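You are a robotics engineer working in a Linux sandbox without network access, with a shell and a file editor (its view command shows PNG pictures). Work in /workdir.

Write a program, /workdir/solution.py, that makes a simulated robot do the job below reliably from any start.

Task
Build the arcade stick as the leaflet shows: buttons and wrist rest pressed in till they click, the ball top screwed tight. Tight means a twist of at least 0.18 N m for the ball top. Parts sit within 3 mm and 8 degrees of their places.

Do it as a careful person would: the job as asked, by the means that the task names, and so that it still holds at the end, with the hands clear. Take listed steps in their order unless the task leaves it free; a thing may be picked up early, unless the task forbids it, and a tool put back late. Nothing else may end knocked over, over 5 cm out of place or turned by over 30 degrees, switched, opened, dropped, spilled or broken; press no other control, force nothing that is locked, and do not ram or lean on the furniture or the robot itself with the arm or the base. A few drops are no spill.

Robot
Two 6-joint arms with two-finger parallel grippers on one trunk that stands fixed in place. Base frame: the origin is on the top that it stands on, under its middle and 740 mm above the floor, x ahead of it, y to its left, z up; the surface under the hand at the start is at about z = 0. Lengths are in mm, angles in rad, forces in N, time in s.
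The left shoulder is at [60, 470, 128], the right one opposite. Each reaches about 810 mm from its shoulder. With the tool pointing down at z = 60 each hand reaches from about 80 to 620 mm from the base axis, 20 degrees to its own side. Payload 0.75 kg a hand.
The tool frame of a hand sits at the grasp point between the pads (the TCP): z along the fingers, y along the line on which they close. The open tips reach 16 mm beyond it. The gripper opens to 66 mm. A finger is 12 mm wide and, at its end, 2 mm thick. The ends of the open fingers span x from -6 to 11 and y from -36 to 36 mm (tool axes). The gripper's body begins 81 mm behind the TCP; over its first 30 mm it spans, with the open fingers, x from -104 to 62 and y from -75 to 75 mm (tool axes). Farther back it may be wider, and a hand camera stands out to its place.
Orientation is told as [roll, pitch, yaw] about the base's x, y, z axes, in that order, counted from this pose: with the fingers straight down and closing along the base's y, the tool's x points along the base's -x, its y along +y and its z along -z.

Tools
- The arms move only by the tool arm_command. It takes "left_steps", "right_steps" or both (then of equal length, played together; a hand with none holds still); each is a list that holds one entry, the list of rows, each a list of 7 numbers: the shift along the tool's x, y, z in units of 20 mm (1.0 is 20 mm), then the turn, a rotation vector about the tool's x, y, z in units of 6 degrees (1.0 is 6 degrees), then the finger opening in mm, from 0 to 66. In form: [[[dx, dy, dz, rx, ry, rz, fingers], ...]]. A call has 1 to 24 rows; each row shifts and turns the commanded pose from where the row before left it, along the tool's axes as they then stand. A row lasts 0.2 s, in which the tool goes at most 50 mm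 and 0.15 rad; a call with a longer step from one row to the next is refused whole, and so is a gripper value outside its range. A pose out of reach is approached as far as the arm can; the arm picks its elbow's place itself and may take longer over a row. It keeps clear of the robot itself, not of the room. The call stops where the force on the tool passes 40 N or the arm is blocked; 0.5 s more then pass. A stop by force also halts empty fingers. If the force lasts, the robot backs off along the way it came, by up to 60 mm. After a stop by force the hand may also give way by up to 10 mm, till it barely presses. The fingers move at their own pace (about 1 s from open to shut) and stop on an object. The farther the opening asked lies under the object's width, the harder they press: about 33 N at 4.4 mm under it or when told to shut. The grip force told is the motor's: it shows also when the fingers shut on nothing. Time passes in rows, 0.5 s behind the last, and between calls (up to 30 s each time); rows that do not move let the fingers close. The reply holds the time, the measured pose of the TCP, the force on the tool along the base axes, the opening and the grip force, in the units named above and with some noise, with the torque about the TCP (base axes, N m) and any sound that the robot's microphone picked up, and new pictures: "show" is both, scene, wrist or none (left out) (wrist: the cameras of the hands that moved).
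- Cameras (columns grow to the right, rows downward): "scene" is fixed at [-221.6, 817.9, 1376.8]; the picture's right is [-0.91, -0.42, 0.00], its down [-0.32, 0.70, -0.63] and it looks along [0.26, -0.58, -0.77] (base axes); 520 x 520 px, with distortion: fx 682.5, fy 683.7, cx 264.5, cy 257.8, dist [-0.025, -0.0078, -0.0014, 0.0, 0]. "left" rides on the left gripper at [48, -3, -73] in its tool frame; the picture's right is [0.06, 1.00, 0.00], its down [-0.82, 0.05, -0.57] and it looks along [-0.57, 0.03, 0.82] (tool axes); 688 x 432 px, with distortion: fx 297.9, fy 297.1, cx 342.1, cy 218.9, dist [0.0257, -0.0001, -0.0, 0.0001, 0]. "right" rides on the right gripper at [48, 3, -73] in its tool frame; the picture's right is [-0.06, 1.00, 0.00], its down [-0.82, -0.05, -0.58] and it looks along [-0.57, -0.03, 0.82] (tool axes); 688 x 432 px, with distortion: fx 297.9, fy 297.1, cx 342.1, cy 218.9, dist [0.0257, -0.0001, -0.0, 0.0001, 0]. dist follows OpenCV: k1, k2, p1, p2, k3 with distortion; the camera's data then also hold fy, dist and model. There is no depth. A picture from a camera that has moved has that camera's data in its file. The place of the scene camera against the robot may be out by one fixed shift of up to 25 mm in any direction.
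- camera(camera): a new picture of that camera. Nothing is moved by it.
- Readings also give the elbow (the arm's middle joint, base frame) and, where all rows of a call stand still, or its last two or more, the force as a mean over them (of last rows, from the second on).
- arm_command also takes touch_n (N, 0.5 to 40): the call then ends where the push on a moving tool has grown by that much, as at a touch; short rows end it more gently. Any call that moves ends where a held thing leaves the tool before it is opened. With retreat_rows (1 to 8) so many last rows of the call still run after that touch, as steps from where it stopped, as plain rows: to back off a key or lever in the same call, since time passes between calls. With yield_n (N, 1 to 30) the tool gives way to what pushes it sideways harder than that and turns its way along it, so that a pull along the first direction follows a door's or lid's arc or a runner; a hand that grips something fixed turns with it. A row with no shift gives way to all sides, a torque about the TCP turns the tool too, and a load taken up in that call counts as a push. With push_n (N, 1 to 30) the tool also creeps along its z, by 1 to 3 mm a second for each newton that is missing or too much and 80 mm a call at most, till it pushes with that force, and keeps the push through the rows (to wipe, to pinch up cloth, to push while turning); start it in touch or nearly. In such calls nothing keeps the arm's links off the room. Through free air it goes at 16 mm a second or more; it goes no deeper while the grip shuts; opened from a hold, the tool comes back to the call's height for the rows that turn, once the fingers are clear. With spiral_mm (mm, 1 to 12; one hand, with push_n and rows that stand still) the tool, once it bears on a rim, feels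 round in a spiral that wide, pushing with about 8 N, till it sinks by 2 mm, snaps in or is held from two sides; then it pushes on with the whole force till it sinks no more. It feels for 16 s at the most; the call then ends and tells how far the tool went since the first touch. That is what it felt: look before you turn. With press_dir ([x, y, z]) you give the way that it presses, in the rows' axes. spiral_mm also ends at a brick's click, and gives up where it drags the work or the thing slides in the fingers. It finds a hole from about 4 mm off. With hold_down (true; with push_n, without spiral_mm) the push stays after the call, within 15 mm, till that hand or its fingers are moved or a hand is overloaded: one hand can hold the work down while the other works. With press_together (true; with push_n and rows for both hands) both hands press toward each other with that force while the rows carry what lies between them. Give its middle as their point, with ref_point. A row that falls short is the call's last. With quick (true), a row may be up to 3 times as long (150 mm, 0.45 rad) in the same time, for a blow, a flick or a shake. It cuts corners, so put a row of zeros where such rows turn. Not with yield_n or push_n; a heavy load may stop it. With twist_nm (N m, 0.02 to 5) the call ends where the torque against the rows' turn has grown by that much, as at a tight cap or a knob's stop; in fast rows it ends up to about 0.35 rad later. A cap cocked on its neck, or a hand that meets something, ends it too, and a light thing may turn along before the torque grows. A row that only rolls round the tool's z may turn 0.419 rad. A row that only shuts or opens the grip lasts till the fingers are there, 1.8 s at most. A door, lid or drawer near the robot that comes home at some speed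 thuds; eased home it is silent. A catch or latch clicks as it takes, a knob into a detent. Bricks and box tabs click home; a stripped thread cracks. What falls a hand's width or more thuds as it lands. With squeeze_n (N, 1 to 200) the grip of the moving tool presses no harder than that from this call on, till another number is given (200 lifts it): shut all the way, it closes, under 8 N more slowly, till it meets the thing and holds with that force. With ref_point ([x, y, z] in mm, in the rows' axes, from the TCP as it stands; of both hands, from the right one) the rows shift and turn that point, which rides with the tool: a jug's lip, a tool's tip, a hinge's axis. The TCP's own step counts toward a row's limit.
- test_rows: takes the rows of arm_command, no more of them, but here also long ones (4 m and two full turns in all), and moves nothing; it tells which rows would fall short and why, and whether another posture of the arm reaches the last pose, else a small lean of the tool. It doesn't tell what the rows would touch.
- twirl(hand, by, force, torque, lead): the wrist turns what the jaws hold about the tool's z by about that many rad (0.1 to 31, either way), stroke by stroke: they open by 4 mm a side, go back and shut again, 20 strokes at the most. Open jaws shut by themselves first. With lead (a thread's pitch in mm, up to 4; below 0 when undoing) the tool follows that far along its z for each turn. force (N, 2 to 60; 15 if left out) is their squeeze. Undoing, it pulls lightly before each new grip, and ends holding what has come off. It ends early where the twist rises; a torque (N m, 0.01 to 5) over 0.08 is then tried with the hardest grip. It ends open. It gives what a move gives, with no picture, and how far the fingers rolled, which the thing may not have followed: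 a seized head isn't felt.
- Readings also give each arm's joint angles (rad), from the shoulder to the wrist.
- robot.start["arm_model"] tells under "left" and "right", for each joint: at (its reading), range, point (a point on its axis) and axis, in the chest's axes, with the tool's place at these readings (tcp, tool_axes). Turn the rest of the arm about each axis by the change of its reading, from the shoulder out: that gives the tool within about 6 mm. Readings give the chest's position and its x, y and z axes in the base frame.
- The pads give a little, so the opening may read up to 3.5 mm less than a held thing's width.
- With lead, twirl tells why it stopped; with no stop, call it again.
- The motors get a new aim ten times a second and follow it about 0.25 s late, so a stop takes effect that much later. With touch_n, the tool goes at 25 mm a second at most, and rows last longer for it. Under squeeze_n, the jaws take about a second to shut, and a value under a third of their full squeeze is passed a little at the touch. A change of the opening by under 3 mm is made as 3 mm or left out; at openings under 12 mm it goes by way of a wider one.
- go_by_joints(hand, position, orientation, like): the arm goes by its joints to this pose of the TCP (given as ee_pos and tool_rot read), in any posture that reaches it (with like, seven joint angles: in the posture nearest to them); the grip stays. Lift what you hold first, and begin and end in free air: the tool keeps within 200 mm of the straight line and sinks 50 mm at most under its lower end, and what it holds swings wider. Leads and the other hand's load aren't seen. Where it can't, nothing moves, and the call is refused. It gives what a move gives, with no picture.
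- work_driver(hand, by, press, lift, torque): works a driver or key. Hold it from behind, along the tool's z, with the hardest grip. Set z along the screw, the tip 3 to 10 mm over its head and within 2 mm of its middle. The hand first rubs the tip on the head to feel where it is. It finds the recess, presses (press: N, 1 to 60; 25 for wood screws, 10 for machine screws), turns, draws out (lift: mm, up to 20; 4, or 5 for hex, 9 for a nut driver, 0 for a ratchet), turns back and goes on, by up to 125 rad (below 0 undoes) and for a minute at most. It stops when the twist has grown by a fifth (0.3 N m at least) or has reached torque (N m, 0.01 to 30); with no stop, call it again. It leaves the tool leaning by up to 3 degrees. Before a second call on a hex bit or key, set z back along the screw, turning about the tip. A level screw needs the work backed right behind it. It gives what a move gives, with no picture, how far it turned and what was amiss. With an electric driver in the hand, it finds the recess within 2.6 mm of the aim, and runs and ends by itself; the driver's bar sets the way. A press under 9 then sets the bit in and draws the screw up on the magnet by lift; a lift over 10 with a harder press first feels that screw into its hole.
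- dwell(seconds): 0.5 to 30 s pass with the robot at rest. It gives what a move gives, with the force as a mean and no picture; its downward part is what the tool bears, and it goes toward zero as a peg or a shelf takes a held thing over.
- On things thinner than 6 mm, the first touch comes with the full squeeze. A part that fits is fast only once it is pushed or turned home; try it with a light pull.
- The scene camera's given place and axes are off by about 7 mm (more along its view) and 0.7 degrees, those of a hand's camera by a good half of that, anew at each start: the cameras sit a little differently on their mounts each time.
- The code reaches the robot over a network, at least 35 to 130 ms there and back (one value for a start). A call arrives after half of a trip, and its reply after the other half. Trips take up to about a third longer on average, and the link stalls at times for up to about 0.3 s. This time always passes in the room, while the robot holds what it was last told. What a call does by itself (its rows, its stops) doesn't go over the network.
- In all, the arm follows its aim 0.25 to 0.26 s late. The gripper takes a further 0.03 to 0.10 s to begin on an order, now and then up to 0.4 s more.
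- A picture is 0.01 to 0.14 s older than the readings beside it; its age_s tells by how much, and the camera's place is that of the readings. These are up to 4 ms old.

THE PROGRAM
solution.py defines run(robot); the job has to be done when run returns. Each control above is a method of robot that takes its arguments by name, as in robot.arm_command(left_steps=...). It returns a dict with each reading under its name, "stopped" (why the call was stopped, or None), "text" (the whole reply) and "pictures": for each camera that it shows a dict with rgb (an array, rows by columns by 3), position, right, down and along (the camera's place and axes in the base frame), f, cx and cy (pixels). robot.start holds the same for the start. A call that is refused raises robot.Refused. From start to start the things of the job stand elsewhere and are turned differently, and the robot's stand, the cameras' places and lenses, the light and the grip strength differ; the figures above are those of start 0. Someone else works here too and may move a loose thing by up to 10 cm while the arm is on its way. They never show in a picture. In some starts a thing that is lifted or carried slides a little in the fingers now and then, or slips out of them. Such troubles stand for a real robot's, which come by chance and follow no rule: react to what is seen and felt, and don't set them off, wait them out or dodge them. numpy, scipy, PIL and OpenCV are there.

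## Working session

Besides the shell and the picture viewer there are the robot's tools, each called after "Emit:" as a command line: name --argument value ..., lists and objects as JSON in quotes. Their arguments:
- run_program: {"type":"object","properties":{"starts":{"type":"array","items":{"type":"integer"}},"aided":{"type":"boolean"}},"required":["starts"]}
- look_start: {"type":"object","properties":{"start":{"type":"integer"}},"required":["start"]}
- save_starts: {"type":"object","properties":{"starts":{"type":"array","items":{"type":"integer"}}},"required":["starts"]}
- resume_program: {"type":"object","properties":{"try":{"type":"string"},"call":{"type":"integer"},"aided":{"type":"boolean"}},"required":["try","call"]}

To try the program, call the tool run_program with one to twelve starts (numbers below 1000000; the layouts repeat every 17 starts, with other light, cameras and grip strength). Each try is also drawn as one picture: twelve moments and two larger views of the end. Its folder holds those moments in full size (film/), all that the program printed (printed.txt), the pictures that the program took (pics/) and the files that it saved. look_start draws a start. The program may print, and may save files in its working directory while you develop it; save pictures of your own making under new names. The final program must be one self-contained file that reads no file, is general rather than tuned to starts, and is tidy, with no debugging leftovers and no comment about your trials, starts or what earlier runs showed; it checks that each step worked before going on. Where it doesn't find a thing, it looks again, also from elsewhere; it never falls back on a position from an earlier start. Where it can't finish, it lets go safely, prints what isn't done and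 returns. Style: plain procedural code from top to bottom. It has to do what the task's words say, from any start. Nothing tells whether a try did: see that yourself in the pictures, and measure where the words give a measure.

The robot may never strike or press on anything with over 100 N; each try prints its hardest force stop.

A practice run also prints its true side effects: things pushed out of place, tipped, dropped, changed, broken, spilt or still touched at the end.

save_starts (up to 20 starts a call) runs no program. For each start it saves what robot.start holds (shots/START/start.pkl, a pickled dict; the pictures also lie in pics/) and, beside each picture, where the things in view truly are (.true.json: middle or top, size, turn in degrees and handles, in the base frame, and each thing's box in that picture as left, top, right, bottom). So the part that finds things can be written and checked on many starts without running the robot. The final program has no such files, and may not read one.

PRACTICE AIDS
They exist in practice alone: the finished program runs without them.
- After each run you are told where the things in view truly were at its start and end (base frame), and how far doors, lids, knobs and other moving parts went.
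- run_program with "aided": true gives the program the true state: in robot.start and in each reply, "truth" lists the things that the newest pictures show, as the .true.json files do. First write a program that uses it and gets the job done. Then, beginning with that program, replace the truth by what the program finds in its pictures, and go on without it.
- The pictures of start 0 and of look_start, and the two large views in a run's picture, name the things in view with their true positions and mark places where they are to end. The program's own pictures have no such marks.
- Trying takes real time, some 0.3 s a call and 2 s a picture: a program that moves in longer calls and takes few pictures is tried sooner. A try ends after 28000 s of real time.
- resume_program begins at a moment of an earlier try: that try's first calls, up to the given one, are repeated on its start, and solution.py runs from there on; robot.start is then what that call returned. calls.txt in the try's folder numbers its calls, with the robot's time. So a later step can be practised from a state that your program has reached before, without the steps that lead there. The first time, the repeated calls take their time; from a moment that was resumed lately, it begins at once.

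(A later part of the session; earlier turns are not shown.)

```bash
cd /workdir; cat dev/src/40*.py dev/src/50*.py
```

```text
# ---------------------------------------------------------------- the case

# The case's frame lies in the middle of its top, x along its length with the lever on the left.
CASE_TOP = 50.0
CASE_HALF = np.array([130.0, 90.0])
BOX_CORNERS = np.array([(-1, -1, 0), (1, -1, 0), (1, 1, 0), (-1, 1, 0)]) * np.r_[CASE_HALF, 0]
LEVER = np.array([-78.0, 8.0, 0.0])
SHAFT_HEIGHT = 37.0
RECESS = np.array([0.0, -66.0, 0.0])
# The leaflet's buttons in its order: colour, place and radius of the hole.
BUTTONS = [("white", (-45, 67), 12), ("green", (-8, 67), 12),
           ("blue", (20, 16), 15), ("yellow", (54, 30), 15), ("red", (91, 30), 15),
           ("red", (14, -22), 15), ("blue", (49, -8), 15), ("yellow", (86, -8), 15)]


def case_edges():
    """Edges on the case's top: points, directions to their brighter side, and what they belong to."""
    points, normals, names = [], [], []

    def circle(name, centre, radius, count, sense):
        points.append(np.r_[centre[:2], 0] + radius * spokes(count))
        normals.append(sense * spokes(count))
        names.extend([name] * count)

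    def outline(name, corners, spacing, sense, trim):
        for start, end in zip(corners, np.roll(corners, -1, axis=0)):
            count = max(2, int(np.linalg.norm(end - start) / spacing))
            points.append(start + np.linspace(trim, 1 - trim, count)[:, None] * (end - start))
            normals.append(np.tile(sense * np.cross(unit(end - start), UP), (count, 1)))
            names.extend([name] * count)

    corners = np.array([(-1, -1, 0), (1, -1, 0), (1, 1, 0), (-1, 1, 0)], float)
    for index, (_, place, radius) in enumerate(BUTTONS):
        circle(f"hole {index}", place, radius - 0.22, 24, 1)
    circle("ring", LEVER, 38.8, 48, 1)
    circle("ring", LEVER, 40.9, 48, -1)
    for way in spokes(8):
        across = 4 * np.cross(UP, way)
        outline("mark", LEVER + np.array([27.4 * way - across, 36.4 * way, 27.4 * way + across]), 9, -1, 0.35)
    for corner in corners:
        circle("mark", corner * (119.2, 79.2, 0), 2.95, 6, -1)
    outline("recess", RECESS + corners * (99.9, 14.95, 0), 6, 1, 0.06)
    outline("rim", corners * np.r_[CASE_HALF, 0], 8, 1, 0.09)
    return np.vstack(points), np.vstack(normals), np.array(names)


def fit_case(view, case, searches, parts=()):
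    """Fits the case's edges from a guess of its pose; gives the pose, the matched edges and their share."""
    image = colours(view)
    shade, orange = np.sqrt(image.mean(axis=2)) / 4, (image[..., 0] - image[..., 2]) / 80
    in_sight = clear_of_fingers(view) & ~cover(view, [(part["kind"], view["tool"] @ part["hold"])
                                                     for part in parts if part["hold"] is not None])
    built = [part for part in parts if part["built"]]
    clear = in_sight & ~cover(view, [(part["kind"], case @ pose(part["seat"])) for part in built])
    caps = [part for part in built if part["kind"] in GROOVES
            and np.linalg.norm(carry(case, part["seat"]) - view["camera"][:3, 3]) < 190]
    points, bright, names = case_edges()
    eye = carry(inverse(case), view["camera"][:3, 3])
    usable = ~((names == "rim") & (((eye - points) * bright).sum(axis=1) > 0))
    points, bright, names = points[usable], bright[usable], names[usable]
    pivot = pose(carry(inverse(case), view["tool"][:3, 3]) * (1, 1, 0))
    guess, change = case @ pivot, np.zeros(6)

    def placed(values):
        return nudged(guess, values) @ inverse(pivot)

    for search in searches:
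        case = placed(change)
        pixels, normals = edge_normals(view, carry(case, points), np.cross(bright, UP) @ case[:3, :3].T)
        offsets = np.arange(-search, search + 0.1, 0.5)
        strength = np.where((names == "ring")[:, None], rises(orange, pixels, normals, offsets),
                            rises(shade, pixels, normals, offsets))
        offset, height = peaks(strength, offsets)
        shown = inside(clear, pixels)
        good = shown & (height > 0.05)
        edges, count = (points[good], (pixels + normals * offset[:, None])[good], normals[good]), shown.sum()
        for cap in caps:
            (spots, found, across), more = match_cap(view, cap, case @ pose(cap["seat"]), offsets, in_sight)
            edges, count = joined(edges, (spots + cap["seat"], found, across)), count + more
        change = robust_fit(lambda values: misses(view, edges, frame=placed(values)),
                            lambda values: values * (0.3, 0.3, 1, 1.5, 1.5, 0.6) * (0.3 if search > 4 else 1.0), change, max(search / 6, 0.35))
    close = np.abs(misses(view, edges, frame=placed(change))) < 0.9
    return placed(change), tuple(part[close] for part in edges), close.sum() / max(count, 1)


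def guess_case(views):
    """A rough pose of the case: a dark slab with an orange ring, sought in the views laid out level."""
    dark, ring = np.zeros((2, *MAP_SHAPE), np.float32)
    for view in views:
        image, known = level_map(view, colours(view), CASE_TOP)
        red, green, blue = image.transpose(2, 0, 1) + 4
        dark += known * np.where(blue > 0.88 * red, np.where(green < 170, 1.0, 0.0), -1.0)
        thin = cv2.morphologyEx((red - green) / (red + green), cv2.MORPH_TOPHAT, np.ones((4, 4), np.uint8))
        ring += known * np.clip(thin - 0.04, 0, 0.1) * 10

    def slab_and_ring(along, across):
        beyond = np.maximum(np.abs(along) - CASE_HALF[0], np.abs(across) - CASE_HALF[1])
        return [np.where(beyond < 0, 1.0, np.where(beyond < 25, -1.0, 0.0)),
                6 * np.exp(-0.5 * ((np.hypot(along - LEVER[0], across - LEVER[1]) - 40) / 12) ** 2)]

    return shifted(best_placement([dark, ring], slab_and_ring, 195, range(0, 360, 4))[1], CASE_TOP * UP)


def seek_case(view, case, parts=()):
    """Fits the case where its guessed pose or the camera's may be far out; None if it is not seen."""
    tool = pose(view["tool"][:3, 3])
    tries = [np.zeros(6)] + [sign * step for step in np.diag([14, 14, 0, 4, 4, 6])[[0, 1, 3, 4, 5]] for sign in (1, -1)]
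    for change in tries:
        fit = fit_case(view, nudged(tool, change) @ inverse(tool) @ case, (24, 18, 12, 8, 5, 3, 2, 2), parts)
        if fit[2] > 0.6 and len(fit[1][0]) > 130:
            return fit
    return None


def find_finger_edges(view, search):
    points, tangents = finger_edges(view["width"])
    pixels, normals = edge_normals(view, points, tangents, view["mount"])
    offsets = np.arange(-search, search + 0.1, 0.5)
    offset, height = peaks(rises(np.sqrt(colours(view).mean(axis=2)) / 4, pixels, normals, offsets), offsets)
    good = (height > 0.3) & inside(np.ones(view["picture"]["rgb"].shape[:2], bool), pixels)
    return points[good], (pixels + normals * offset[:, None])[good], normals[good]


def renew_views(views):
    for view in views:
        view["mount"] = view["arm"]["mount"]
        view["tool"] = forward(view["arm"], view["joints"] + view["arm"]["offsets"])[0]
        view["camera"] = view["tool"] @ view["mount"]


def calibrate_mount(arm, views):
    """Finds where the camera sits on the hand from the fingers' outline."""
    shift = np.zeros(3)
    for search in (36, 24, 14, 8, 4, 2):
        for view in views:
            view["fingers"] = find_finger_edges(view, search)
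        shift = robust_fit(lambda by: np.concatenate([misses(view, view["fingers"], shifted(arm["given_mount"], by))
                                                      for view in views]),
                           lambda by: by / 2, shift, max(search / 5, 0.4))
        arm["mount"] = shifted(arm["given_mount"], shift)
        renew_views(views)


def calibrate(arms, views, case):
    """Finds the joints' offsets, the cameras' mounts and the case's pose that explain all matched edges."""
    def unpack(values):
        mounts = {arm["name"]: (np.radians(part[:6]), nudged(arm["given_mount"], part[6:]))
                  for arm, part in zip(arms, values[3:].reshape(-1, 12))}
        return flat_pose(values[0], values[1], CASE_TOP, np.radians(values[2])), mounts

    def errors(values):
        frame, mounts = unpack(values)
        result = [values[3:] / np.tile([3, 1.5, 1.5, 3, 3, 3, 4, 4, 4, 0.3, 0.3, 0.3], len(arms))]
        for view in views:
            offsets, mount = mounts[view["arm"]["name"]]
            result.append(misses(view, view["fingers"], mount) / 2)
            if "edges" in view:
                camera = forward(view["arm"], view["joints"] + offsets)[0] @ mount
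                result.append(misses(view, view["edges"], camera, frame) / 2.5)
        return np.concatenate(result)

    start = [case[0, 3], case[1, 3], np.degrees(yaw_of(case))]
    for arm in arms:
        start += [*np.degrees(arm["offsets"]), *(arm["mount"] - arm["given_mount"])[:3, 3], 0, 0, 0]
    case, mounts = unpack(least_squares(errors, start, loss="soft_l1", f_scale=0.5, max_nfev=30).x)
    for arm in arms:
        arm["offsets"], arm["mount"] = mounts[arm["name"]]
    renew_views(views)
    return case


# ---------------------------------------------------------------- the parts

# A part's frame lies in its middle with z up as it is built in. Round parts: (radius, z) along the outline.
PROFILES = {
    "arcade button": [(14.3, -12.2), (16.5, 4.0), (16.5, 7.4), (12.4, 11.4), (8.0, 12.2)],
    "menu button": [(11.3, -12.2), (13.5, 4.0), (13.5, 7.4), (9.4, 11.4), (6.0, 12.2)],
    "sleeve": [(6.5, -13.4), (6.5, 13.4)],
    "dust disc": [(19.0, -1.0), (19.0, 1.0)],
    "ball top": [(17 * np.cos(angle), max(17 * np.sin(angle), -16.0)) for angle in np.radians(np.arange(-85, 90, 10))],
}
CLOUDS = {kind: np.vstack([radius * spokes(60) + z * UP for radius, z in profile]) for kind, profile in PROFILES.items()}
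# The radius and the height of the dark line round a button's cap.
GROOVES, GROOVE_HEIGHT = {"arcade button": 12.8, "menu button": 9.8}, 7.4
REST_HALF = np.array([99.5, 14.5, 8.0])
BOARD_HALF = np.array([95.0, 28.0, 6.0])
PEG_SHOULDER, PEG_TOP, PEG_SPACING = 27.0, 34.0, 62.0
CLOUDS["wrist rest"] = np.array(list(product((-1, 1), repeat=3))) * REST_HALF
# Mixes of red, green and blue in which each colour stands out from wood and from the case.
MIXES = {"red": (1, -1, 0), "orange": (1, -1, 0), "yellow": (0.4, 0.5, -1.2), "green": (-1, 1.4, -0.4),
         "blue": (-0.8, 0, 1), "white": (-0.3, 0, 1), "black": (-0.5, -0.5, 0)}


def hull(kind, spacing=7):
    """Points on a part's surface."""
    if kind == "wrist rest":
        return np.array(list(product(np.linspace(-1, 1, 15), (-1, 1), (-1, 1)))) * REST_HALF
    return CLOUDS[kind][::spacing]


def colour_mask(view, colour):
    image = colours(view)
    red, green, blue = image.transpose(2, 0, 1)
    total = red + green + blue + 20
    if colour == "white":
        return (blue > 0.745 * red) & (green > 0.88 * red) & (blue < 1.1 * red) & (total > np.where(blue < 0.93 * red, 280, 520))
    if colour == "black":
        return (total < 0.55 * cv2.morphologyEx(total, cv2.MORPH_CLOSE, np.ones((45, 45), np.uint8))) & (total < 200)
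    return {"red": (red - np.maximum(green, blue) > 0.27 * total) & (green - blue < 0.09 * total),
            "orange": (red - green > 0.17 * total) & (green - blue > 0.07 * total),
            "yellow": (np.minimum(red, green) - blue > 0.21 * total) & (red - green < 0.17 * total),
            "green": green - np.maximum(red, blue) > 0.09 * total,
            "blue": blue - np.maximum(red, green) > 0.13 * total}[colour]


def layers(view, colour):
    """The picture in the colour's mix, the colour's mask and the mask of what the fingers leave clear."""
    if colour not in view["layers"]:
        clear = clear_of_fingers(view, 2)
        view["layers"][colour] = (colours(view) @ np.float32(MIXES[colour]), colour_mask(view, colour) & clear, clear)
    return view["layers"][colour]


def log_shade(view):
    if "shade" not in view["layers"]:
        view["layers"]["shade"] = np.log(colours(view).sum(axis=2) + 20)
    return view["layers"]["shade"]


def rest_outline(view, frame):
    """Points of the wrist rest's orange pad that make its outline, and the direction of each edge."""
    shoulder = np.array([(0.0, 0.5)] + [(2.5 * np.cos(a) - 2.5, 5.5 + 2.5 * np.sin(a)) for a in np.radians(np.arange(0, 91, 15))])
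    points, tangents = [], []
    for across, along, count in ((1, 0, 22), (0, 1, 6)):
        for side, station in product((1, -1), np.linspace(-1, 1, count) * (REST_HALF[along] - 6)):
            section = np.zeros((len(shoulder), 3))
            section[:, along], section[:, across] = station, side * (REST_HALF[across] - (0.8, 0.4)[across] + shoulder[:, 0])
            section[:, 2] = shoulder[:, 1]
            points.append(section)
            tangents.append(np.cross(UP, side * np.eye(3)[across]))
    points = np.array(points)
    normals = edge_normals(view, carry(frame, points[:, -1]), -np.array(tangents) @ frame[:3, :3].T)[1]
    reach = (project(view, carry(frame, points)).reshape(len(points), -1, 2) * normals[:, None]).sum(axis=2)
    return points[np.arange(len(points)), reach.argmax(axis=1)], normals


def outline(view, kind, frame):
    """Points of a part that make its outline in a view, and the outward normals there."""
    if kind == "wrist rest":
        return rest_outline(view, frame)
    cloud, normals = CLOUDS[kind], spokes(48)[:, :2]
    if kind in GROOVES and "held" not in view and angle_between(view["camera"][:3, 3] - frame[:3, 3], frame[:3, 2]) < 1.15:
        # A button's sides lie in shade.
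        cloud = cloud[cloud[:, 2] > 5]
    points = cloud[(project(view, carry(frame, cloud)) @ normals.T).argmax(axis=0)]
    if kind == "sleeve":
        flanks = np.flatnonzero(points[:, 2] != np.roll(points[:, 2], 1))
        points = np.vstack([points[::2]] + [points[flanks] * (1, 1, share) for share in np.linspace(-0.8, 0.8, 10)])
        normals = np.vstack([normals[::2]] + [normals[flanks]] * 10)
    return points, normals


def unblocked(view, points):
    """Which points neither the case nor the wrist rest hides."""
    result = np.ones(len(points), bool)
    for frame, half in view.get("blocks", ()):
        eye, ends = carry(inverse(frame), view["camera"][:3, 3]), carry(inverse(frame), points)
        crossings = np.array([(side * half - eye) / (ends - eye + 1e-9) for side in (-1, 1)])
        enter, leave = crossings.min(axis=0).max(axis=1), crossings.max(axis=0).min(axis=1)
        result &= (enter > leave) | ((1 - enter) * np.linalg.norm(ends - eye, axis=1) < 5) | (np.abs(ends) < half).all(axis=1)
    return result


def cover(view, things):
    """Mask of the pixels that parts, given by kind and pose, cover."""
    mask = np.zeros(view["picture"]["rgb"].shape[:2], np.uint8)
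    for kind, frame in things:
        pixels = project(view, carry(frame, hull(kind, 1) * (1 + 2 / np.abs(CLOUDS[kind]).max(axis=0))))
        if (pixels[:, 0] > -1e4).any():
            cv2.fillConvexPoly(mask, cv2.convexHull(pixels[pixels[:, 0] > -1e4].astype(np.int32)), 1)
    return mask > 0


def match_groove(view, kind, frame, offsets, clear):
    """Matches the near half of the dark line round a button's cap; gives the matched edges and how many points show."""
    ways = spokes(48)[spokes(48) @ unit(carry(inverse(frame), view["camera"][:3, 3]) * (1, 1, 0)) > 0.1]
    points = GROOVES[kind] * ways + GROOVE_HEIGHT * UP
    pixels, normals = edge_normals(view, carry(frame, points), np.cross(ways, UP) @ frame[:3, :3].T)
    before, line, after = (sample(log_shade(view), pixels[:, None] + normals[:, None] * (offsets + by)[:, None])
                           for by in (-2.5, 0, 2.5))
    offset, depth = peaks((before + after) / 2 - line - np.abs(before - after) / 3, offsets)
    good = inside(clear, pixels) & (depth > 0.06)
    return (points[good], (pixels + normals * offset[:, None])[good], normals[good]), inside(clear, pixels).sum()


def match_colour(view, colour, frame, points, normals, offsets, clear):
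    """Matches points of a part's outline to where its colour ends; gives the matched edges and how many points show."""
    pixels = project(view, carry(frame, points))
    offset, height = peaks(-rises(layers(view, colour)[0], pixels, normals, offsets), offsets)
    found = pixels + normals * offset[:, None]
    shown = inside(clear, pixels + normals) & inside(clear, pixels - normals) & unblocked(view, carry(frame, points))
    good = shown & inside(clear, found + normals) & (height > 6)
    return (points[good], found[good], normals[good]), shown.sum()


def match_cap(view, part, frame, offsets, clear):
    """Matches the far half of a built-in button's outline, where no shade blurs it."""
    points, normals = (values[::2] for values in outline(view, part["kind"], frame))
    far = points @ unit(carry(inverse(frame), view["camera"][:3, 3]) * (1, 1, 0)) < 5
    return match_colour(view, part["colour"], frame, points[far], normals[far], offsets, clear)


def match_outline(view, part, frame, search):
    """Matches a part's outline, and a held button's groove too."""
    offsets, clear = np.arange(-search, search + 0.1, 0.5), layers(view, part["colour"])[2]
    edges, shown = match_colour(view, part["colour"], frame, *outline(view, part["kind"], frame), offsets, clear)
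    if "held" in view and part["kind"] in GROOVES:
        line, count = match_groove(view, part["kind"], frame, offsets, clear)
        return joined(edges, line), shown + count
    return edges, shown


def fit_part(views, part, frame, slack, searches):
    """Fits a part's outline in the views; slack tells how far (mm, degrees) its pose may be from the guess.

    Gives the pose and, for each view, how many points of the outline fit and how many show."""
    free, change = np.flatnonzero(slack), np.zeros(np.count_nonzero(slack))

    def placed(values):
        return nudged(frame, np.eye(6)[free].T @ values)

    for search in searches:
        matches = [match_outline(view, part, placed(change), search) for view in views]

        def errors(values):
            moved = placed(values)
            return np.concatenate([misses(view, edges, frame=moved) for view, (edges, _) in zip(views, matches)])

        change = robust_fit(errors, lambda values: 2 * values / np.array(slack)[free], change, max(search / 5, 0.5))
    return placed(change), np.array([((np.abs(misses(view, edges, frame=placed(change))) < 1.0).sum(), shown)
                                     for view, (edges, shown) in zip(views, matches)])


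def filling(view, part, frame):
    """The share of a part's silhouette that has its colour, less that of a band round it."""
    _, mask, clear = layers(view, part["colour"])
    points, normals = outline(view, part["kind"], frame)
    shown = unblocked(view, carry(frame, points))
    pixels, normals, middle = project(view, carry(frame, points))[shown], normals[shown], project(view, frame[:3, 3])
    inner = np.vstack([middle + share * (pixels - 1.5 * normals - middle) for share in (0.55, 0.7, 0.85)])
    shares = [inside(mask, spots).sum() / max(inside(clear, spots).sum(), 1) for spots in (inner, pixels + 4 * normals)]
    return shares[0] - shares[1]


def lying(kind, spot, floor, axis):
    """The pose of a part with this axis that rests over a spot on a floor."""
    axes = turn_onto(UP, unit(np.array(axis, float)))
    return pose((spot[0], spot[1], floor - (CLOUDS[kind] @ axes.T)[:, 2].min()), axes)


def has_heading(kind, frame):
    """Whether a resting part's outline changes as it turns on the table."""
    return kind == "wrist rest" or (kind != "ball top" and abs(frame[2, 2]) < 0.7)


def showing(views, part, frame):
    """The views in which a part at this pose would show, the nearest first."""
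    spots = carry(frame, 8 * spokes(8))
    views = [view for view in views
             if (inside(layers(view, part["colour"])[2], project(view, spots), 6) & unblocked(view, spots)).mean() > 0.6]
    if part["kind"] == "sleeve":
        # Seen nearly end on, the sleeve's glossy flank mirrors the table.
        views = [view for view in views if abs(unit(view["camera"][:3, 3] - frame[:3, 3]) @ frame[:3, 2]) < 0.93] or views
    return sorted(views, key=lambda view: np.linalg.norm(view["camera"][:3, 3] - frame[:3, 3]))[:4]


def groove(view, frame):
    """How much darker the line is where an arcade button's cap would meet its rim."""
    eye = carry(inverse(frame), view["camera"][:3, 3])
    ways = spokes(36)[spokes(36) @ unit(eye * (1, 1, 0)) > -0.2]
    points = ways[:, None] * np.arange(7.0, 16.6, 0.5)[:, None] + GROOVE_HEIGHT * UP
    shade = sample(log_shade(view), project(view, carry(frame, points)).reshape(len(ways), -1, 2))
    dips = np.minimum(np.maximum.accumulate(shade, axis=1), np.maximum.accumulate(shade[:, ::-1], axis=1)[:, ::-1]) - shade
    return np.percentile(dips[:, 5:].max(axis=1), 35)


def judge(views, part, frame):
    """Fits a resting part from a guess of its pose; gives a mark for the fit, 1 at best, and the pose."""
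    views = showing(views, part, frame)
    likely = [view for view in views if filling(view, part, frame) > 0.15]
    if len(likely) < max(1, min(2, len(views) - 1)):
        return 0.0, frame
    turns = has_heading(part["kind"], frame)
    frame, marks = fit_part(likely, part, frame, (10, 10, 0.2 if part["kind"] == "wrist rest" else 1.5, 0, 0, 20 * turns), (7, 4, 2.5))[0], []
    for view in likely:
        own, ((fit, shown),) = fit_part([view], part, frame, (2, 2, 0, 0, 0, turns), (3, 2))
        marks.append(fit / (shown + 3) * max(filling(view, part, own), 0) ** 0.5)
    mark = sum(sorted(marks)[-2:]) / min(len(views), 2)
    if part["colour"] == "red" and frame[2, 2] > 0.7:
        grooved = np.mean([min(groove(view, frame), 0.2) for view in likely]) > 0.085
        mark *= 1.0 if grooved == (part["kind"] == "arcade button") else 0.6
    return mark, frame


def blobs(view, part):
    """The middles of the patches in a view that have a part's colour and about its size."""
    mask = cv2.morphologyEx(layers(view, part["colour"])[1].astype(np.uint8), cv2.MORPH_OPEN, np.ones((3, 3), np.uint8))
    _, _, stats, middles = cv2.connectedComponentsWithStats(mask)
    reach = np.linalg.norm(at_height(view, middles, 15.0) - view["camera"][:3, 3], axis=1) / view["picture"]["f"]
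    share = stats[:, cv2.CC_STAT_AREA] * reach ** 2 / np.ptp(CLOUDS[part["kind"]][:, 0]) ** 2
    return middles[1:][(share[1:] > 0.2) & (share[1:] < 6)]


def open_seats(world, part):
    """The poses in which a part would lie loose in the seats that fit it."""
    return [world["case"] @ pose(other["seat"] + 0.5 * UP) for other in world["parts"]
            if other["kind"] == part["kind"] != "ball top" and not other["built"]]


def floor_under(world, spot, part):
    """The height of what a part at this spot stands on: the table, the case, a seat, the wrist rest or a peg."""
    rest = world["rest"]["frame"]
    for seat in open_seats(world, part):
        if np.linalg.norm(seat[:2, 3] - spot[:2]) < 5:
            return carry(seat, CLOUDS[part["kind"]])[:, 2].min()
    if part["kind"] == "dust disc" and abs(spot[2] - PEG_SHOULDER) < 8:
        return PEG_SHOULDER
    if part["kind"] != "wrist rest" and rest is not None and (np.abs(carry(inverse(rest), spot)[:2]) < REST_HALF[:2]).all():
        return rest[2, 3] + REST_HALF[2]
    return CASE_TOP * (np.abs(carry(inverse(world["case"]), spot)[:2]) < CASE_HALF).all()


def guesses(world, views, part, upset):
    """Poses that a part might have at the patches of its colour: upright, or upset."""
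    kind, tried = part["kind"], []
    axes = [UP] + upset * {"sleeve": [*spokes(12)[:6]], "ball top": [], "dust disc": []}.get(kind, [-UP, *spokes(12) + 0.12 * UP])
    floors = (0.0, 2 * REST_HALF[2], CASE_TOP) + (PEG_SHOULDER,) * (kind == "dust disc")
    for view, floor in product(views, floors):
        for pixel, axis in product(blobs(view, part), axes):
            height = lying(kind, UP, floor, axis)[2, 3]
            spot = at_height(view, pixel, height)[0]
            if abs(floor_under(world, spot, part) - floor) > 5 or not within_job(world, spot):
                continue
            if floor == CASE_TOP and at_seat(world, spot, part):
                continue
            if not any(np.linalg.norm(spot - other) < 5 and way is axis for other, way in tried):
                tried.append((spot, axis))
                yield lying(kind, spot, floor, axis)


def at_seat(world, spot, part):
    """Whether a spot lies over a built-in part or, for a black part, over any of the case's dark hollows."""
    local = carry(inverse(world["case"]), spot)[:2]
    return any((np.abs(local - other["seat"][:2]) < (REST_HALF[:2] + 4 if other is world["rest"] else 15)).all()
               for other in world["parts"] if other["built"] or part["colour"] == "black")


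def within_job(world, spot):
    """Whether a spot is in the arms' reach and clear of the leaflet and of other work."""
    column, row = np.round((spot[:2] - MAP_CORNER) / MAP_CELL).astype(int)
    return np.hypot(*spot[:2]) < 720 and 0 <= row < MAP_SHAPE[0] and 0 <= column < MAP_SHAPE[1] and world["clutter"][row, column] < 18


def candidates(world, views, part, upset):
    """Marks and poses of what looks like a part in the views."""
    if part["kind"] == "wrist rest":
        return [judge(views, part, guess_rest(views))]
    seats = open_seats(world, part) if upset and any(other["built"] or "last seen" in other for other in world["parts"]) else []
    return [judge(views, part, frame) for frame in [*guesses(world, views, part, upset), *seats]]


def guess_rest(views):
    seen, known = np.zeros((2, *MAP_SHAPE), np.float32)
    for view in views:
        mask, clear = level_map(view, layers(view, "orange")[1].astype(np.float32), 13.0)
        seen, known = seen + mask * clear, known + clear
    return best_bar((seen - 0.3 * known) / (known + 0.2), REST_HALF)


def find_board(views):
    """The pose of the peg board, whose wood is redder than the table's."""
    tint, known = np.zeros((2, *MAP_SHAPE), np.float32)
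    for view in views:
        image, clear = level_map(view, colours(view), 2 * BOARD_HALF[2])
        red, green, blue = image.transpose(2, 0, 1) + 2
        clear &= (blue < 0.73 * red) & (blue > 0.35 * red) & (green > 0.74 * red) & (green > 50)
        tint, known = tint + clear * (red - green) / (red + green), known + clear
    tint /= known + 1e-3
    return best_bar(np.clip(tint - np.median(tint[known > 0]), 0, 0.035), BOARD_HALF)


def best_bar(evidence, half):
    """The pose on the table at which a box of this half size covers the most evidence and has the least round it."""
    def bar(along, across):
        beyond = np.maximum(np.abs(along) - half[0], np.abs(across) - half[1])
        return [np.where(beyond < 0, 1.0, np.where(beyond < 15, -1.0, 0.0))]

    return shifted(best_placement([evidence], bar, 120, range(0, 180, 2))[1], half[2] * UP)


def list_parts():
    """The parts in the leaflet's order, each with its seat in the case's frame."""
    parts = [(f"{colour} {kind}", kind, colour, (*place, -4.0))
             for colour, place, radius in BUTTONS for kind in ["arcade button" if radius > 13 else "menu button"]]
    parts += [("wrist rest", "wrist rest", "orange", RECESS + (0, 0, 4.0)), ("sleeve", "sleeve", "black", LEVER + (0, 0, 13.4)),
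              ("dust disc", "dust disc", "white", LEVER + (0, 0, 1.0)), ("ball top", "ball top", "red", LEVER + (0, 0, 43.0))]
    return [{"name": name, "kind": kind, "colour": colour, "seat": np.array(seat, float), "frame": None, "hold": None, "built": False, "blocked": [],
             "edges": f"hole {index}" if "button" in kind else "recess" if kind == "wrist rest" else ""}
            for index, (name, kind, colour, seat) in enumerate(parts)]


def mark_blocks(world, views):
    rest = world["rest"]["frame"]
    for view in views:
        view["blocks"] = [(shifted(world["case"], -CASE_TOP / 2 * UP), np.r_[CASE_HALF, CASE_TOP / 2])]
        view["blocks"] += [] if rest is None else [(rest, REST_HALF)]


def is_taken(world, colour, frame):
    """Whether a pose belongs to another part, or proved to be no part when seen from close by."""
    others = [part["frame"] for part in world["parts"] if part["colour"] == colour and part["frame"] is not None]
    return any(np.linalg.norm(other[:3, 3] - frame[:3, 3]) < 24 for other in others)


def find_parts(world, views, wanted):
    """Gives the wanted parts that have no pose the poses that fit best in the views."""
    for rests, upset, least in ((True, False, 0.4), (False, False, 0.62), (False, True, 0.5)):
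        mark_blocks(world, views)
        missing = [part for part in wanted if part["frame"] is None and (part["kind"] == "wrist rest") == rests]
        found = [(mark * (1.0 if frame[2, 2] > 0.7 else 0.85), kind, colour, frame)
                 for kind, colour in sorted({(part["kind"], part["colour"]) for part in missing})
                 for mark, frame in candidates(world, views, {"kind": kind, "colour": colour}, upset)]
        for mark, kind, colour, frame in sorted(found, key=lambda entry: -entry[0]):
            takers = [part for part in missing if part["frame"] is None and (part["kind"], part["colour"]) == (kind, colour)]
            if mark > least and takers and not is_taken(world, colour, frame):
                takers[0]["frame"], takers[0]["mark"] = frame, mark
```

```bash
cd /workdir; cat dev/src/55*.py dev/src/60*.py
```

```text
# ---------------------------------------------------------------- room for the hands

LEAFLET_HALF, LEAFLET_DEPTH, LEAFLET_HEIGHT = 210.0, 195.0, 265.0
MARGINS = (0, 1, 2, 3, 5, 8)
WAYPOINTS = {"right": (290, -230, 100), "left": (290, 150, 100)}


def map_clutter(views, case):
    """A height map of what is not part of the job, and how far to the right the wall stands."""
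    wood, paper, known = np.zeros((3, *MAP_SHAPE), np.float32)
    for view in views:
        image, clear = level_map(view, colours(view), 0.0)
        red, green, blue = image.transpose(2, 0, 1) + 2
        clear &= np.linalg.norm(MAP_SPOTS - view["camera"][:3, 3], axis=2) < 2.3 * view["camera"][2, 3]
        wood += clear & (blue < 0.73 * red) & (blue > 0.45 * red) & (green > 0.8 * red) & (green > 50)
        paper += clear & (blue > 0.74 * red) & (green > 0.88 * red) & (green > 90)
        known += clear
    other = (wood < 0.3 * known) | (known == 0)
    other &= ~(np.abs(carry(inverse(case), MAP_SPOTS)[..., :2]) < CASE_HALF + 25).all(axis=2)
    other = cv2.medianBlur(other.astype(np.uint8), 11)
    for operation, size in ((cv2.MORPH_OPEN, 19), (cv2.MORPH_CLOSE, 31)):
        other = cv2.morphologyEx(other, operation, np.ones((size, size), np.uint8))
    heights = other * np.clip(cv2.distanceTransform(other, cv2.DIST_L2, 5) * MAP_CELL * 5 - 90, 20, 120)

    def foot(along, across):
        beyond = np.maximum(np.abs(along - 25) - 25, np.abs(across) - LEAFLET_HALF)
        return [1.0 * (beyond < 0), 1.0 * (beyond > 0) * (beyond < 15) * (along < 30) - (beyond < 0)]

    score, leaflet = best_placement([paper / (known + 0.1), wood / (known + 0.1)], foot, 235, range(-40, 41))
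    if score > 800:
        along, across, _ = carry(inverse(leaflet), MAP_SPOTS).transpose(2, 0, 1)
        under = (along > 0) & (along < LEAFLET_DEPTH) & (np.abs(across) < LEAFLET_HALF + 3)
        heights[(along > -90) & (along < LEAFLET_DEPTH) & (np.abs(across) < LEAFLET_HALF + 90) & (paper > 0)] = 0
        heights[(along > -90) & (along < 0) & (np.abs(across) < LEAFLET_HALF + 40)] = 0
        heights = np.where(under, np.minimum(2 * along + 8, LEAFLET_HEIGHT), heights)
    strip = (np.abs(MAP_SPOTS[0, :, 0] - 330) < 110)
    bare = wood[:, strip].sum(axis=1) > 0.5 * known[:, strip].sum(axis=1)
    wall = max(-MAP_SPOTS[np.argmax(np.convolve(bare, np.ones(5), "valid") == 5), 0, 1], 590.0)
    heights[(np.hypot(MAP_SPOTS[..., 0], MAP_SPOTS[..., 1]) < 42) | (MAP_SPOTS[..., 1] < 5 - wall)] = 600
    return heights, wall


def map_heights(world, without=None):
    """Height maps of all things but one part, widened by each of the margins."""
    heights = world["clutter"].copy()

    def add(frame, corners, top):
        cells = (carry(frame, corners)[:, :2] - MAP_CORNER) / MAP_CELL
        patch = cv2.fillConvexPoly(np.zeros(MAP_SHAPE, np.uint8), cv2.convexHull(np.round(16 * cells).astype(np.int32)), 1, shift=4)
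        heights[patch > 0] = np.maximum(heights[patch > 0], top)

    add(world["case"], BOX_CORNERS, CASE_TOP)
    add(world["case"], LEVER + 4 * spokes(8), CASE_TOP + SHAFT_HEIGHT)
    add(world["board"], np.sign(BOX_CORNERS) * BOARD_HALF, 2 * BOARD_HALF[2])
    for peg in (-1, 1):
        add(world["board"], 5 * spokes(8) + (peg * PEG_SPACING, 0, 0), PEG_TOP)
    for part in world["parts"]:
        frame = world["case"] @ pose(part["seat"]) if part["built"] else part["frame"]
        if part is not without and frame is not None:
            points = carry(frame, CLOUDS[part["kind"]])
            for top in np.unique(np.ceil(points[:, 2] / 4) * 4)[-3:]:
                add(pose(), points[points[:, 2] > top - 4], min(top, points[:, 2].max()))
    return [cv2.dilate(heights, cv2.getStructuringElement(cv2.MORPH_ELLIPSE, (2 * cells + 1,) * 2)) for cells in MARGINS]


def hand_points(opening):
    """Points on the hand's hull in the tool frame."""
    points = []
    for back, side, along, out in product((0, 6, 12, 20, 28, 38, 50, 65, 80), (1, -1), (0, 0.5, 1), (0, 1)):
        points.append(((1 - along) * (-1.5 - 0.36 * back) + along * (8.1 + 0.25 * back),
                       side * (opening / 2 + (2.7 + 0.4 * back if out else 0.1 * back)), 15.8 - back))
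    for xs, ys, zs in (((-60, -30, 0, 31, 62), (-75, -50, -25, 0, 25, 50, 75), (-81, -111)),
                       ((-104, -82), (-50, -25, 0, 25, 50), (-95, -130)), ((40, 66), (-22, 0, 22), (-62,)),
                       ((-55, 55), (-45, 45), (-150, -200, -240))):
        points += product(xs, ys, zs)
    return np.array(points, float)


def room_for(maps, points):
    """How many of the margins fit between these points and the things on the table."""
    cells = np.clip(np.round((points[:, :2] - MAP_CORNER) / MAP_CELL).astype(int), 0, np.array(MAP_SHAPE[::-1]) - 1)
    return sum((points[:, 2] > heights[cells[:, 1], cells[:, 0]]).all() for heights in maps)


def lifted(arm, frame, height):
    """A pose raised to a height, and drawn in or out as far as the arm's reach needs."""
    reach = wrist_reach(arm, frame) * (1, 1, 0)
    inward = unit(reach) * np.sign(340 - np.linalg.norm(reach))
    for back in range(0, 160, 8):
        goal = shifted(frame, max(height - frame[2, 3], 0) * UP + back * inward)
        if posture(arm, goal) is not None:
            return goal
    return None


def way_is_free(arm, maps, points, start, end):
    joints = [posture(arm, frame) + arm["offsets"] for frame in (start, end)]
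    for frame in path_between(arm, *joints, 15.0):
        wrist = wrist_reach(arm, frame)
        if (room_for(maps[-2:], carry(frame, points) - 10 * UP) == 0
                or np.linalg.norm(wrist) > REACH + 10 or np.hypot(*wrist[:2]) < 90):
            return False
    return True


def travel(world, arm, goal, part=None):
    """Takes the hand, with the part that it holds, up, across and down to a pose, no higher than it must."""
    maps, points, start = map_heights(world, part), hand_points(max(arm["width"], arm["grip"])), tool_pose(arm)
    if part is not None:
        points = np.vstack([points, carry(part["hold"], hull(part["kind"]))])
    if room_for(maps[:1], carry(goal, points)) == 0:
        return False
    waypoint = pose(WAYPOINTS[arm["name"]], tool_axes(0.0))
    for via, height in product(([], [waypoint]), range(int(min(start[2, 3], goal[2, 3])), 340, 15)):
        stops = [lifted(arm, frame, height) for frame in [start, *via, goal]]
        if all(stop is not None for stop in stops) and all(way_is_free(arm, maps, points, *leg) for leg in zip(stops, stops[1:])):
            for stop in stops + [goal]:
                if not np.allclose(stop, start, atol=0.01) and not move(arm, stop, 20.0 if stop is goal else 35.0):
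                    withdraw(arm, 30 * UP)
                    return False
                start = stop
            return True
    return False


# ---------------------------------------------------------------- looking round

# Places of the tool (x, y, z, yaw, pitch) from which each camera surveys its part of the table.
LOOKOUTS = {
    "right": [(350, -180, 270, -1.2, 0.35), (350, -110, 270, -1.2, 0.35), (210, -250, 270, -1.2, 0.35),
              (150, -250, 270, -0.6, 0.35), (210, -110, 270, 0.0, 0.35), (210, -320, 270, 0.6, 0.35)],
    "left": [(280, 240, 270, -0.6, 0.35), (280, 170, 270, 0.0, 0.35), (210, 100, 270, 0.0, 0.6),
             (210, 30, 270, 0.6, 0.35)],
}
VARIATIONS = (0.0, 1.0, -1.0)
PARKING = {"right": (300, -440, 250), "left": (280, 400, 260)}


def park(arm):
    rise(arm)
    move(arm, pose(PARKING[arm["name"]], tool_axes(0.0)))


def rise(arm):
    goal = lifted(arm, tool_pose(arm), TRAVEL_HEIGHT)
    if tool_pose(arm)[2, 3] < TRAVEL_HEIGHT - 15 and goal is not None:
        move(arm, goal, 25)


def facing(arm, spot, axes, distance):
    """The tool's pose with these axes at which its camera looks at a spot from a distance."""
    return pose(spot - axes @ (arm["mount"][:3, 3] + distance * arm["mount"][:3, 2]), axes)


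def sweep(arm, variation=0.0):
    views = []
    rise(arm)
    for x, y, z, yaw, pitch in LOOKOUTS[arm["name"]]:
        place = (x + 30 * variation, y - 25 * variation, z - 30 * abs(variation))
        goal = lifted(arm, pose(place, tool_axes(yaw + 0.7 * variation, pitch)), 0.0)
        if goal is not None and move(arm, goal):
            views.append(look(arm))
    return views


def balance_colours(arm, views):
    """Takes the camera's colour cast from the wood of the table."""
    seen = []
    for view in views:
        image, known = level_map(view, view["picture"]["rgb"], 0.0)
        seen.append(image[known & (np.abs(MAP_SPOTS[..., :2] - (260, -180)) < (180, 320)).all(axis=2)].astype(float))
    seen = np.vstack(seen) + 1
    wood = seen[(seen[:, 0] > 1.1 * seen[:, 2]) & (seen[:, 1] > 0.72 * seen[:, 0]) & (seen[:, 1] > 60)]
    arm["gains"] = np.array([1.13, 1.0, 0.72]) / np.median(wood / wood[:, 1:2], axis=0)


def look_at_case(arm, case, count):
    """Looks at the case from postures that differ as much as they can."""
    options, taken, views = [], [arm["joints"]], []
    for yaw, pitch, roll, distance in product(np.arange(-2.2, 1.9, 0.4), (-0.45, -0.2, 0.1, 0.4), (-0.2, 0.2), (230, 290, 360)):
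        goal = facing(arm, case[:3, 3] + 25 * np.array([np.cos(yaw), np.sin(yaw), 0]), tool_axes(yaw, pitch, roll), distance)
        x, y, z = goal[:3, 3]
        if z > TRAVEL_HEIGHT - 15 and 100 < x < 400 and np.hypot(x, y) > 170:
            joints = posture(arm, goal)
            if joints is not None and abs(joints[5]) < 2.0 and joints[2] < 2.3:
                options.append((goal, joints))
    while options and len(views) < count:
        goal, joints = max(options, key=lambda option: min(np.linalg.norm((option[1] - other) * (2, 2, 2, 2, 2, 1)) for other in taken))
        taken.append(joints)
        move(arm, goal)
        views.append(look(arm))
    return views


def match_case(arms, views, case):
    """Matches the case's edges in the views, the surest first, calibrating as it goes."""
    for view in sorted(views, key=lambda view: np.linalg.norm(project(view, case[:3, 3]) - (344, 170))):
        if view.get("tried") or not inside(np.ones((432, 688), bool), project(view, case[:3, 3]))[0]:
            continue
        fit, view["tried"] = seek_case(view, case), True
        if fit is not None:
            view["edges"] = fit[1]
            if not any("edges" in other for other in views if other is not view):
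                case = flat_pose(fit[0][0, 3], fit[0][1, 3], CASE_TOP, yaw_of(fit[0]))
            case = calibrate(arms, views, case)
    return case


def survey(right, left):
    """Looks the table over with both hands and calibrates them; gives the views and the case's pose."""
    for arm in (right, left):
        renew_aim(arm)
    park(left)
    for _ in range(4):
        views, case = [], None
        for arm in (right, left):
            arm["offsets"] = np.zeros(6)
            own = sweep(arm)
            calibrate_mount(arm, own)
            balance_colours(arm, own)
            case = guess_case(own) if case is None else case
            own += look_at_case(arm, case, 3)
            park(arm)
            calibrate_mount(arm, own)
            views += own
            case = match_case([right] if arm is right else [right, left], views, case)
        # A last look with the first hand shows whether the case stood still throughout.
        views += look_at_case(right, case, 1)
        views[-1]["fingers"] = find_finger_edges(views[-1], 2)
        case = match_case([right, left], views, case)
        matched = [view for view in views if "edges" in view]
        if ("edges" in views[-1] and all(sum(view["arm"] is arm for view in matched) > 1 for arm in (right, left))
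                and all(np.mean(misses(view, view["edges"], frame=case) ** 2) < 3.5 for view in matched)):
            return views, case
        print("The views of the case do not agree; looking again.")
    raise Unfinished("the case was not found")


def look_down_at(world, arm, spot, count):
    """Views of a spot from above, with the hand turned another way for each."""
    options, views, yaws = [], [], []
    for yaw, pitch, distance in product(YAWS[::2], (0.5, 0.25, 0.0, -0.3), (230, 300)):
        goal = facing(arm, spot, tool_axes(yaw, pitch), distance)
        cost = ease(arm, goal)
        if cost is not None:
            options.append((cost + 6 * (0.5 - pitch), yaw, goal))
    maps = map_heights(world)
    for _, yaw, goal in sorted(options, key=lambda option: option[0]):
        if (len(views) < count and all(abs(wrapped(yaw - other)) > 0.9 for other in yaws)
                and room_for(maps[-1:], carry(goal, hand_points(OPEN)) - 15 * UP) and travel(world, arm, goal)):
            yaws.append(yaw)
            views.append(look(arm))
    return views


def follow_case(world, views):
    """Keeps track of the case in views that should show it; tells whether one of them did."""
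    views = [view for view in views if inside(clear_of_fingers(view), project(view, carry(world["case"], case_edges()[0]))).mean() > 0.4]
    for anew in (False, True):
        guess = guess_case(views) if anew and views else world["case"]
        for view in views:
            fit = seek_case(view, guess, world["parts"])
            if fit is not None:
                if np.abs(carry(fit[0], BOX_CORNERS) - carry(world["case"], BOX_CORNERS))[:, :2].max() > 5:
                    world["case"] = flat_pose(fit[0][0, 3], fit[0][1, 3], CASE_TOP, yaw_of(fit[0]))
                return True
    return False


def make_way(world, arm):
    """Parks the other arm."""
    other = world["left"] if arm is world["right"] else world["right"]
    goal = pose(PARKING[other["name"]], tool_axes(0.0))
    if np.linalg.norm((tool_pose(other) - goal)[:3, 3]) > 20 and not travel(world, other, goal):
        park(other)


def look_all_over(world, variation):
    """Finds the case and the loose parts afresh with both hands; tells whether the case was seen."""
    views = []
    for arm in (world["left"], world["right"]):
        make_way(world, arm)
        arm["grip"] = OPEN
        views += sweep(arm, variation)
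    seen = follow_case(world, views[::-1])
    world["board"] = find_board(views)
    loose = [part for part in world["parts"] if not part["built"]]
    for part in loose:
        part["frame"], part["blocked"] = None, []
    find_parts(world, views, loose)
    return seen


def find_case_again(world):
    """Looks for a case that is no longer where it was."""
    if not any(look_all_over(world, variation) for variation in VARIATIONS):
        raise Unfinished("the case was not found again")
    world["case lost"] = False


def look_at_spots(world, part, spots, count):
    """Looks for a part from above each of the spots."""
    views = []
    for spot in spots:
        arm = world["right"] if spot[1] < 60 - 0.35 * spot[0] else world["left"]
        make_way(world, arm)
        arm["grip"] = OPEN
        views += look_down_at(world, arm, spot, count)
    follow_case(world, views)
    find_parts(world, views, [part])


def search(world, part):
    """Looks for a part round where it was last seen, then all over the table, close by the case and from elsewhere."""
    if "last seen" in part:
        look_at_spots(world, part, [part["last seen"]], 2)
    for variation in VARIATIONS:
        if part["frame"] is None:
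            look_all_over(world, variation)
        if part["frame"] is None:
            ways = spokes(4) @ turn(0.5 * variation * UP).T
            look_at_spots(world, part, carry(world["case"], ways * (170, 130, 0)) * (1, 1, 0), 2)
    if part["frame"] is None:
        raise Unfinished(f"the {part['name']} was not found")
```

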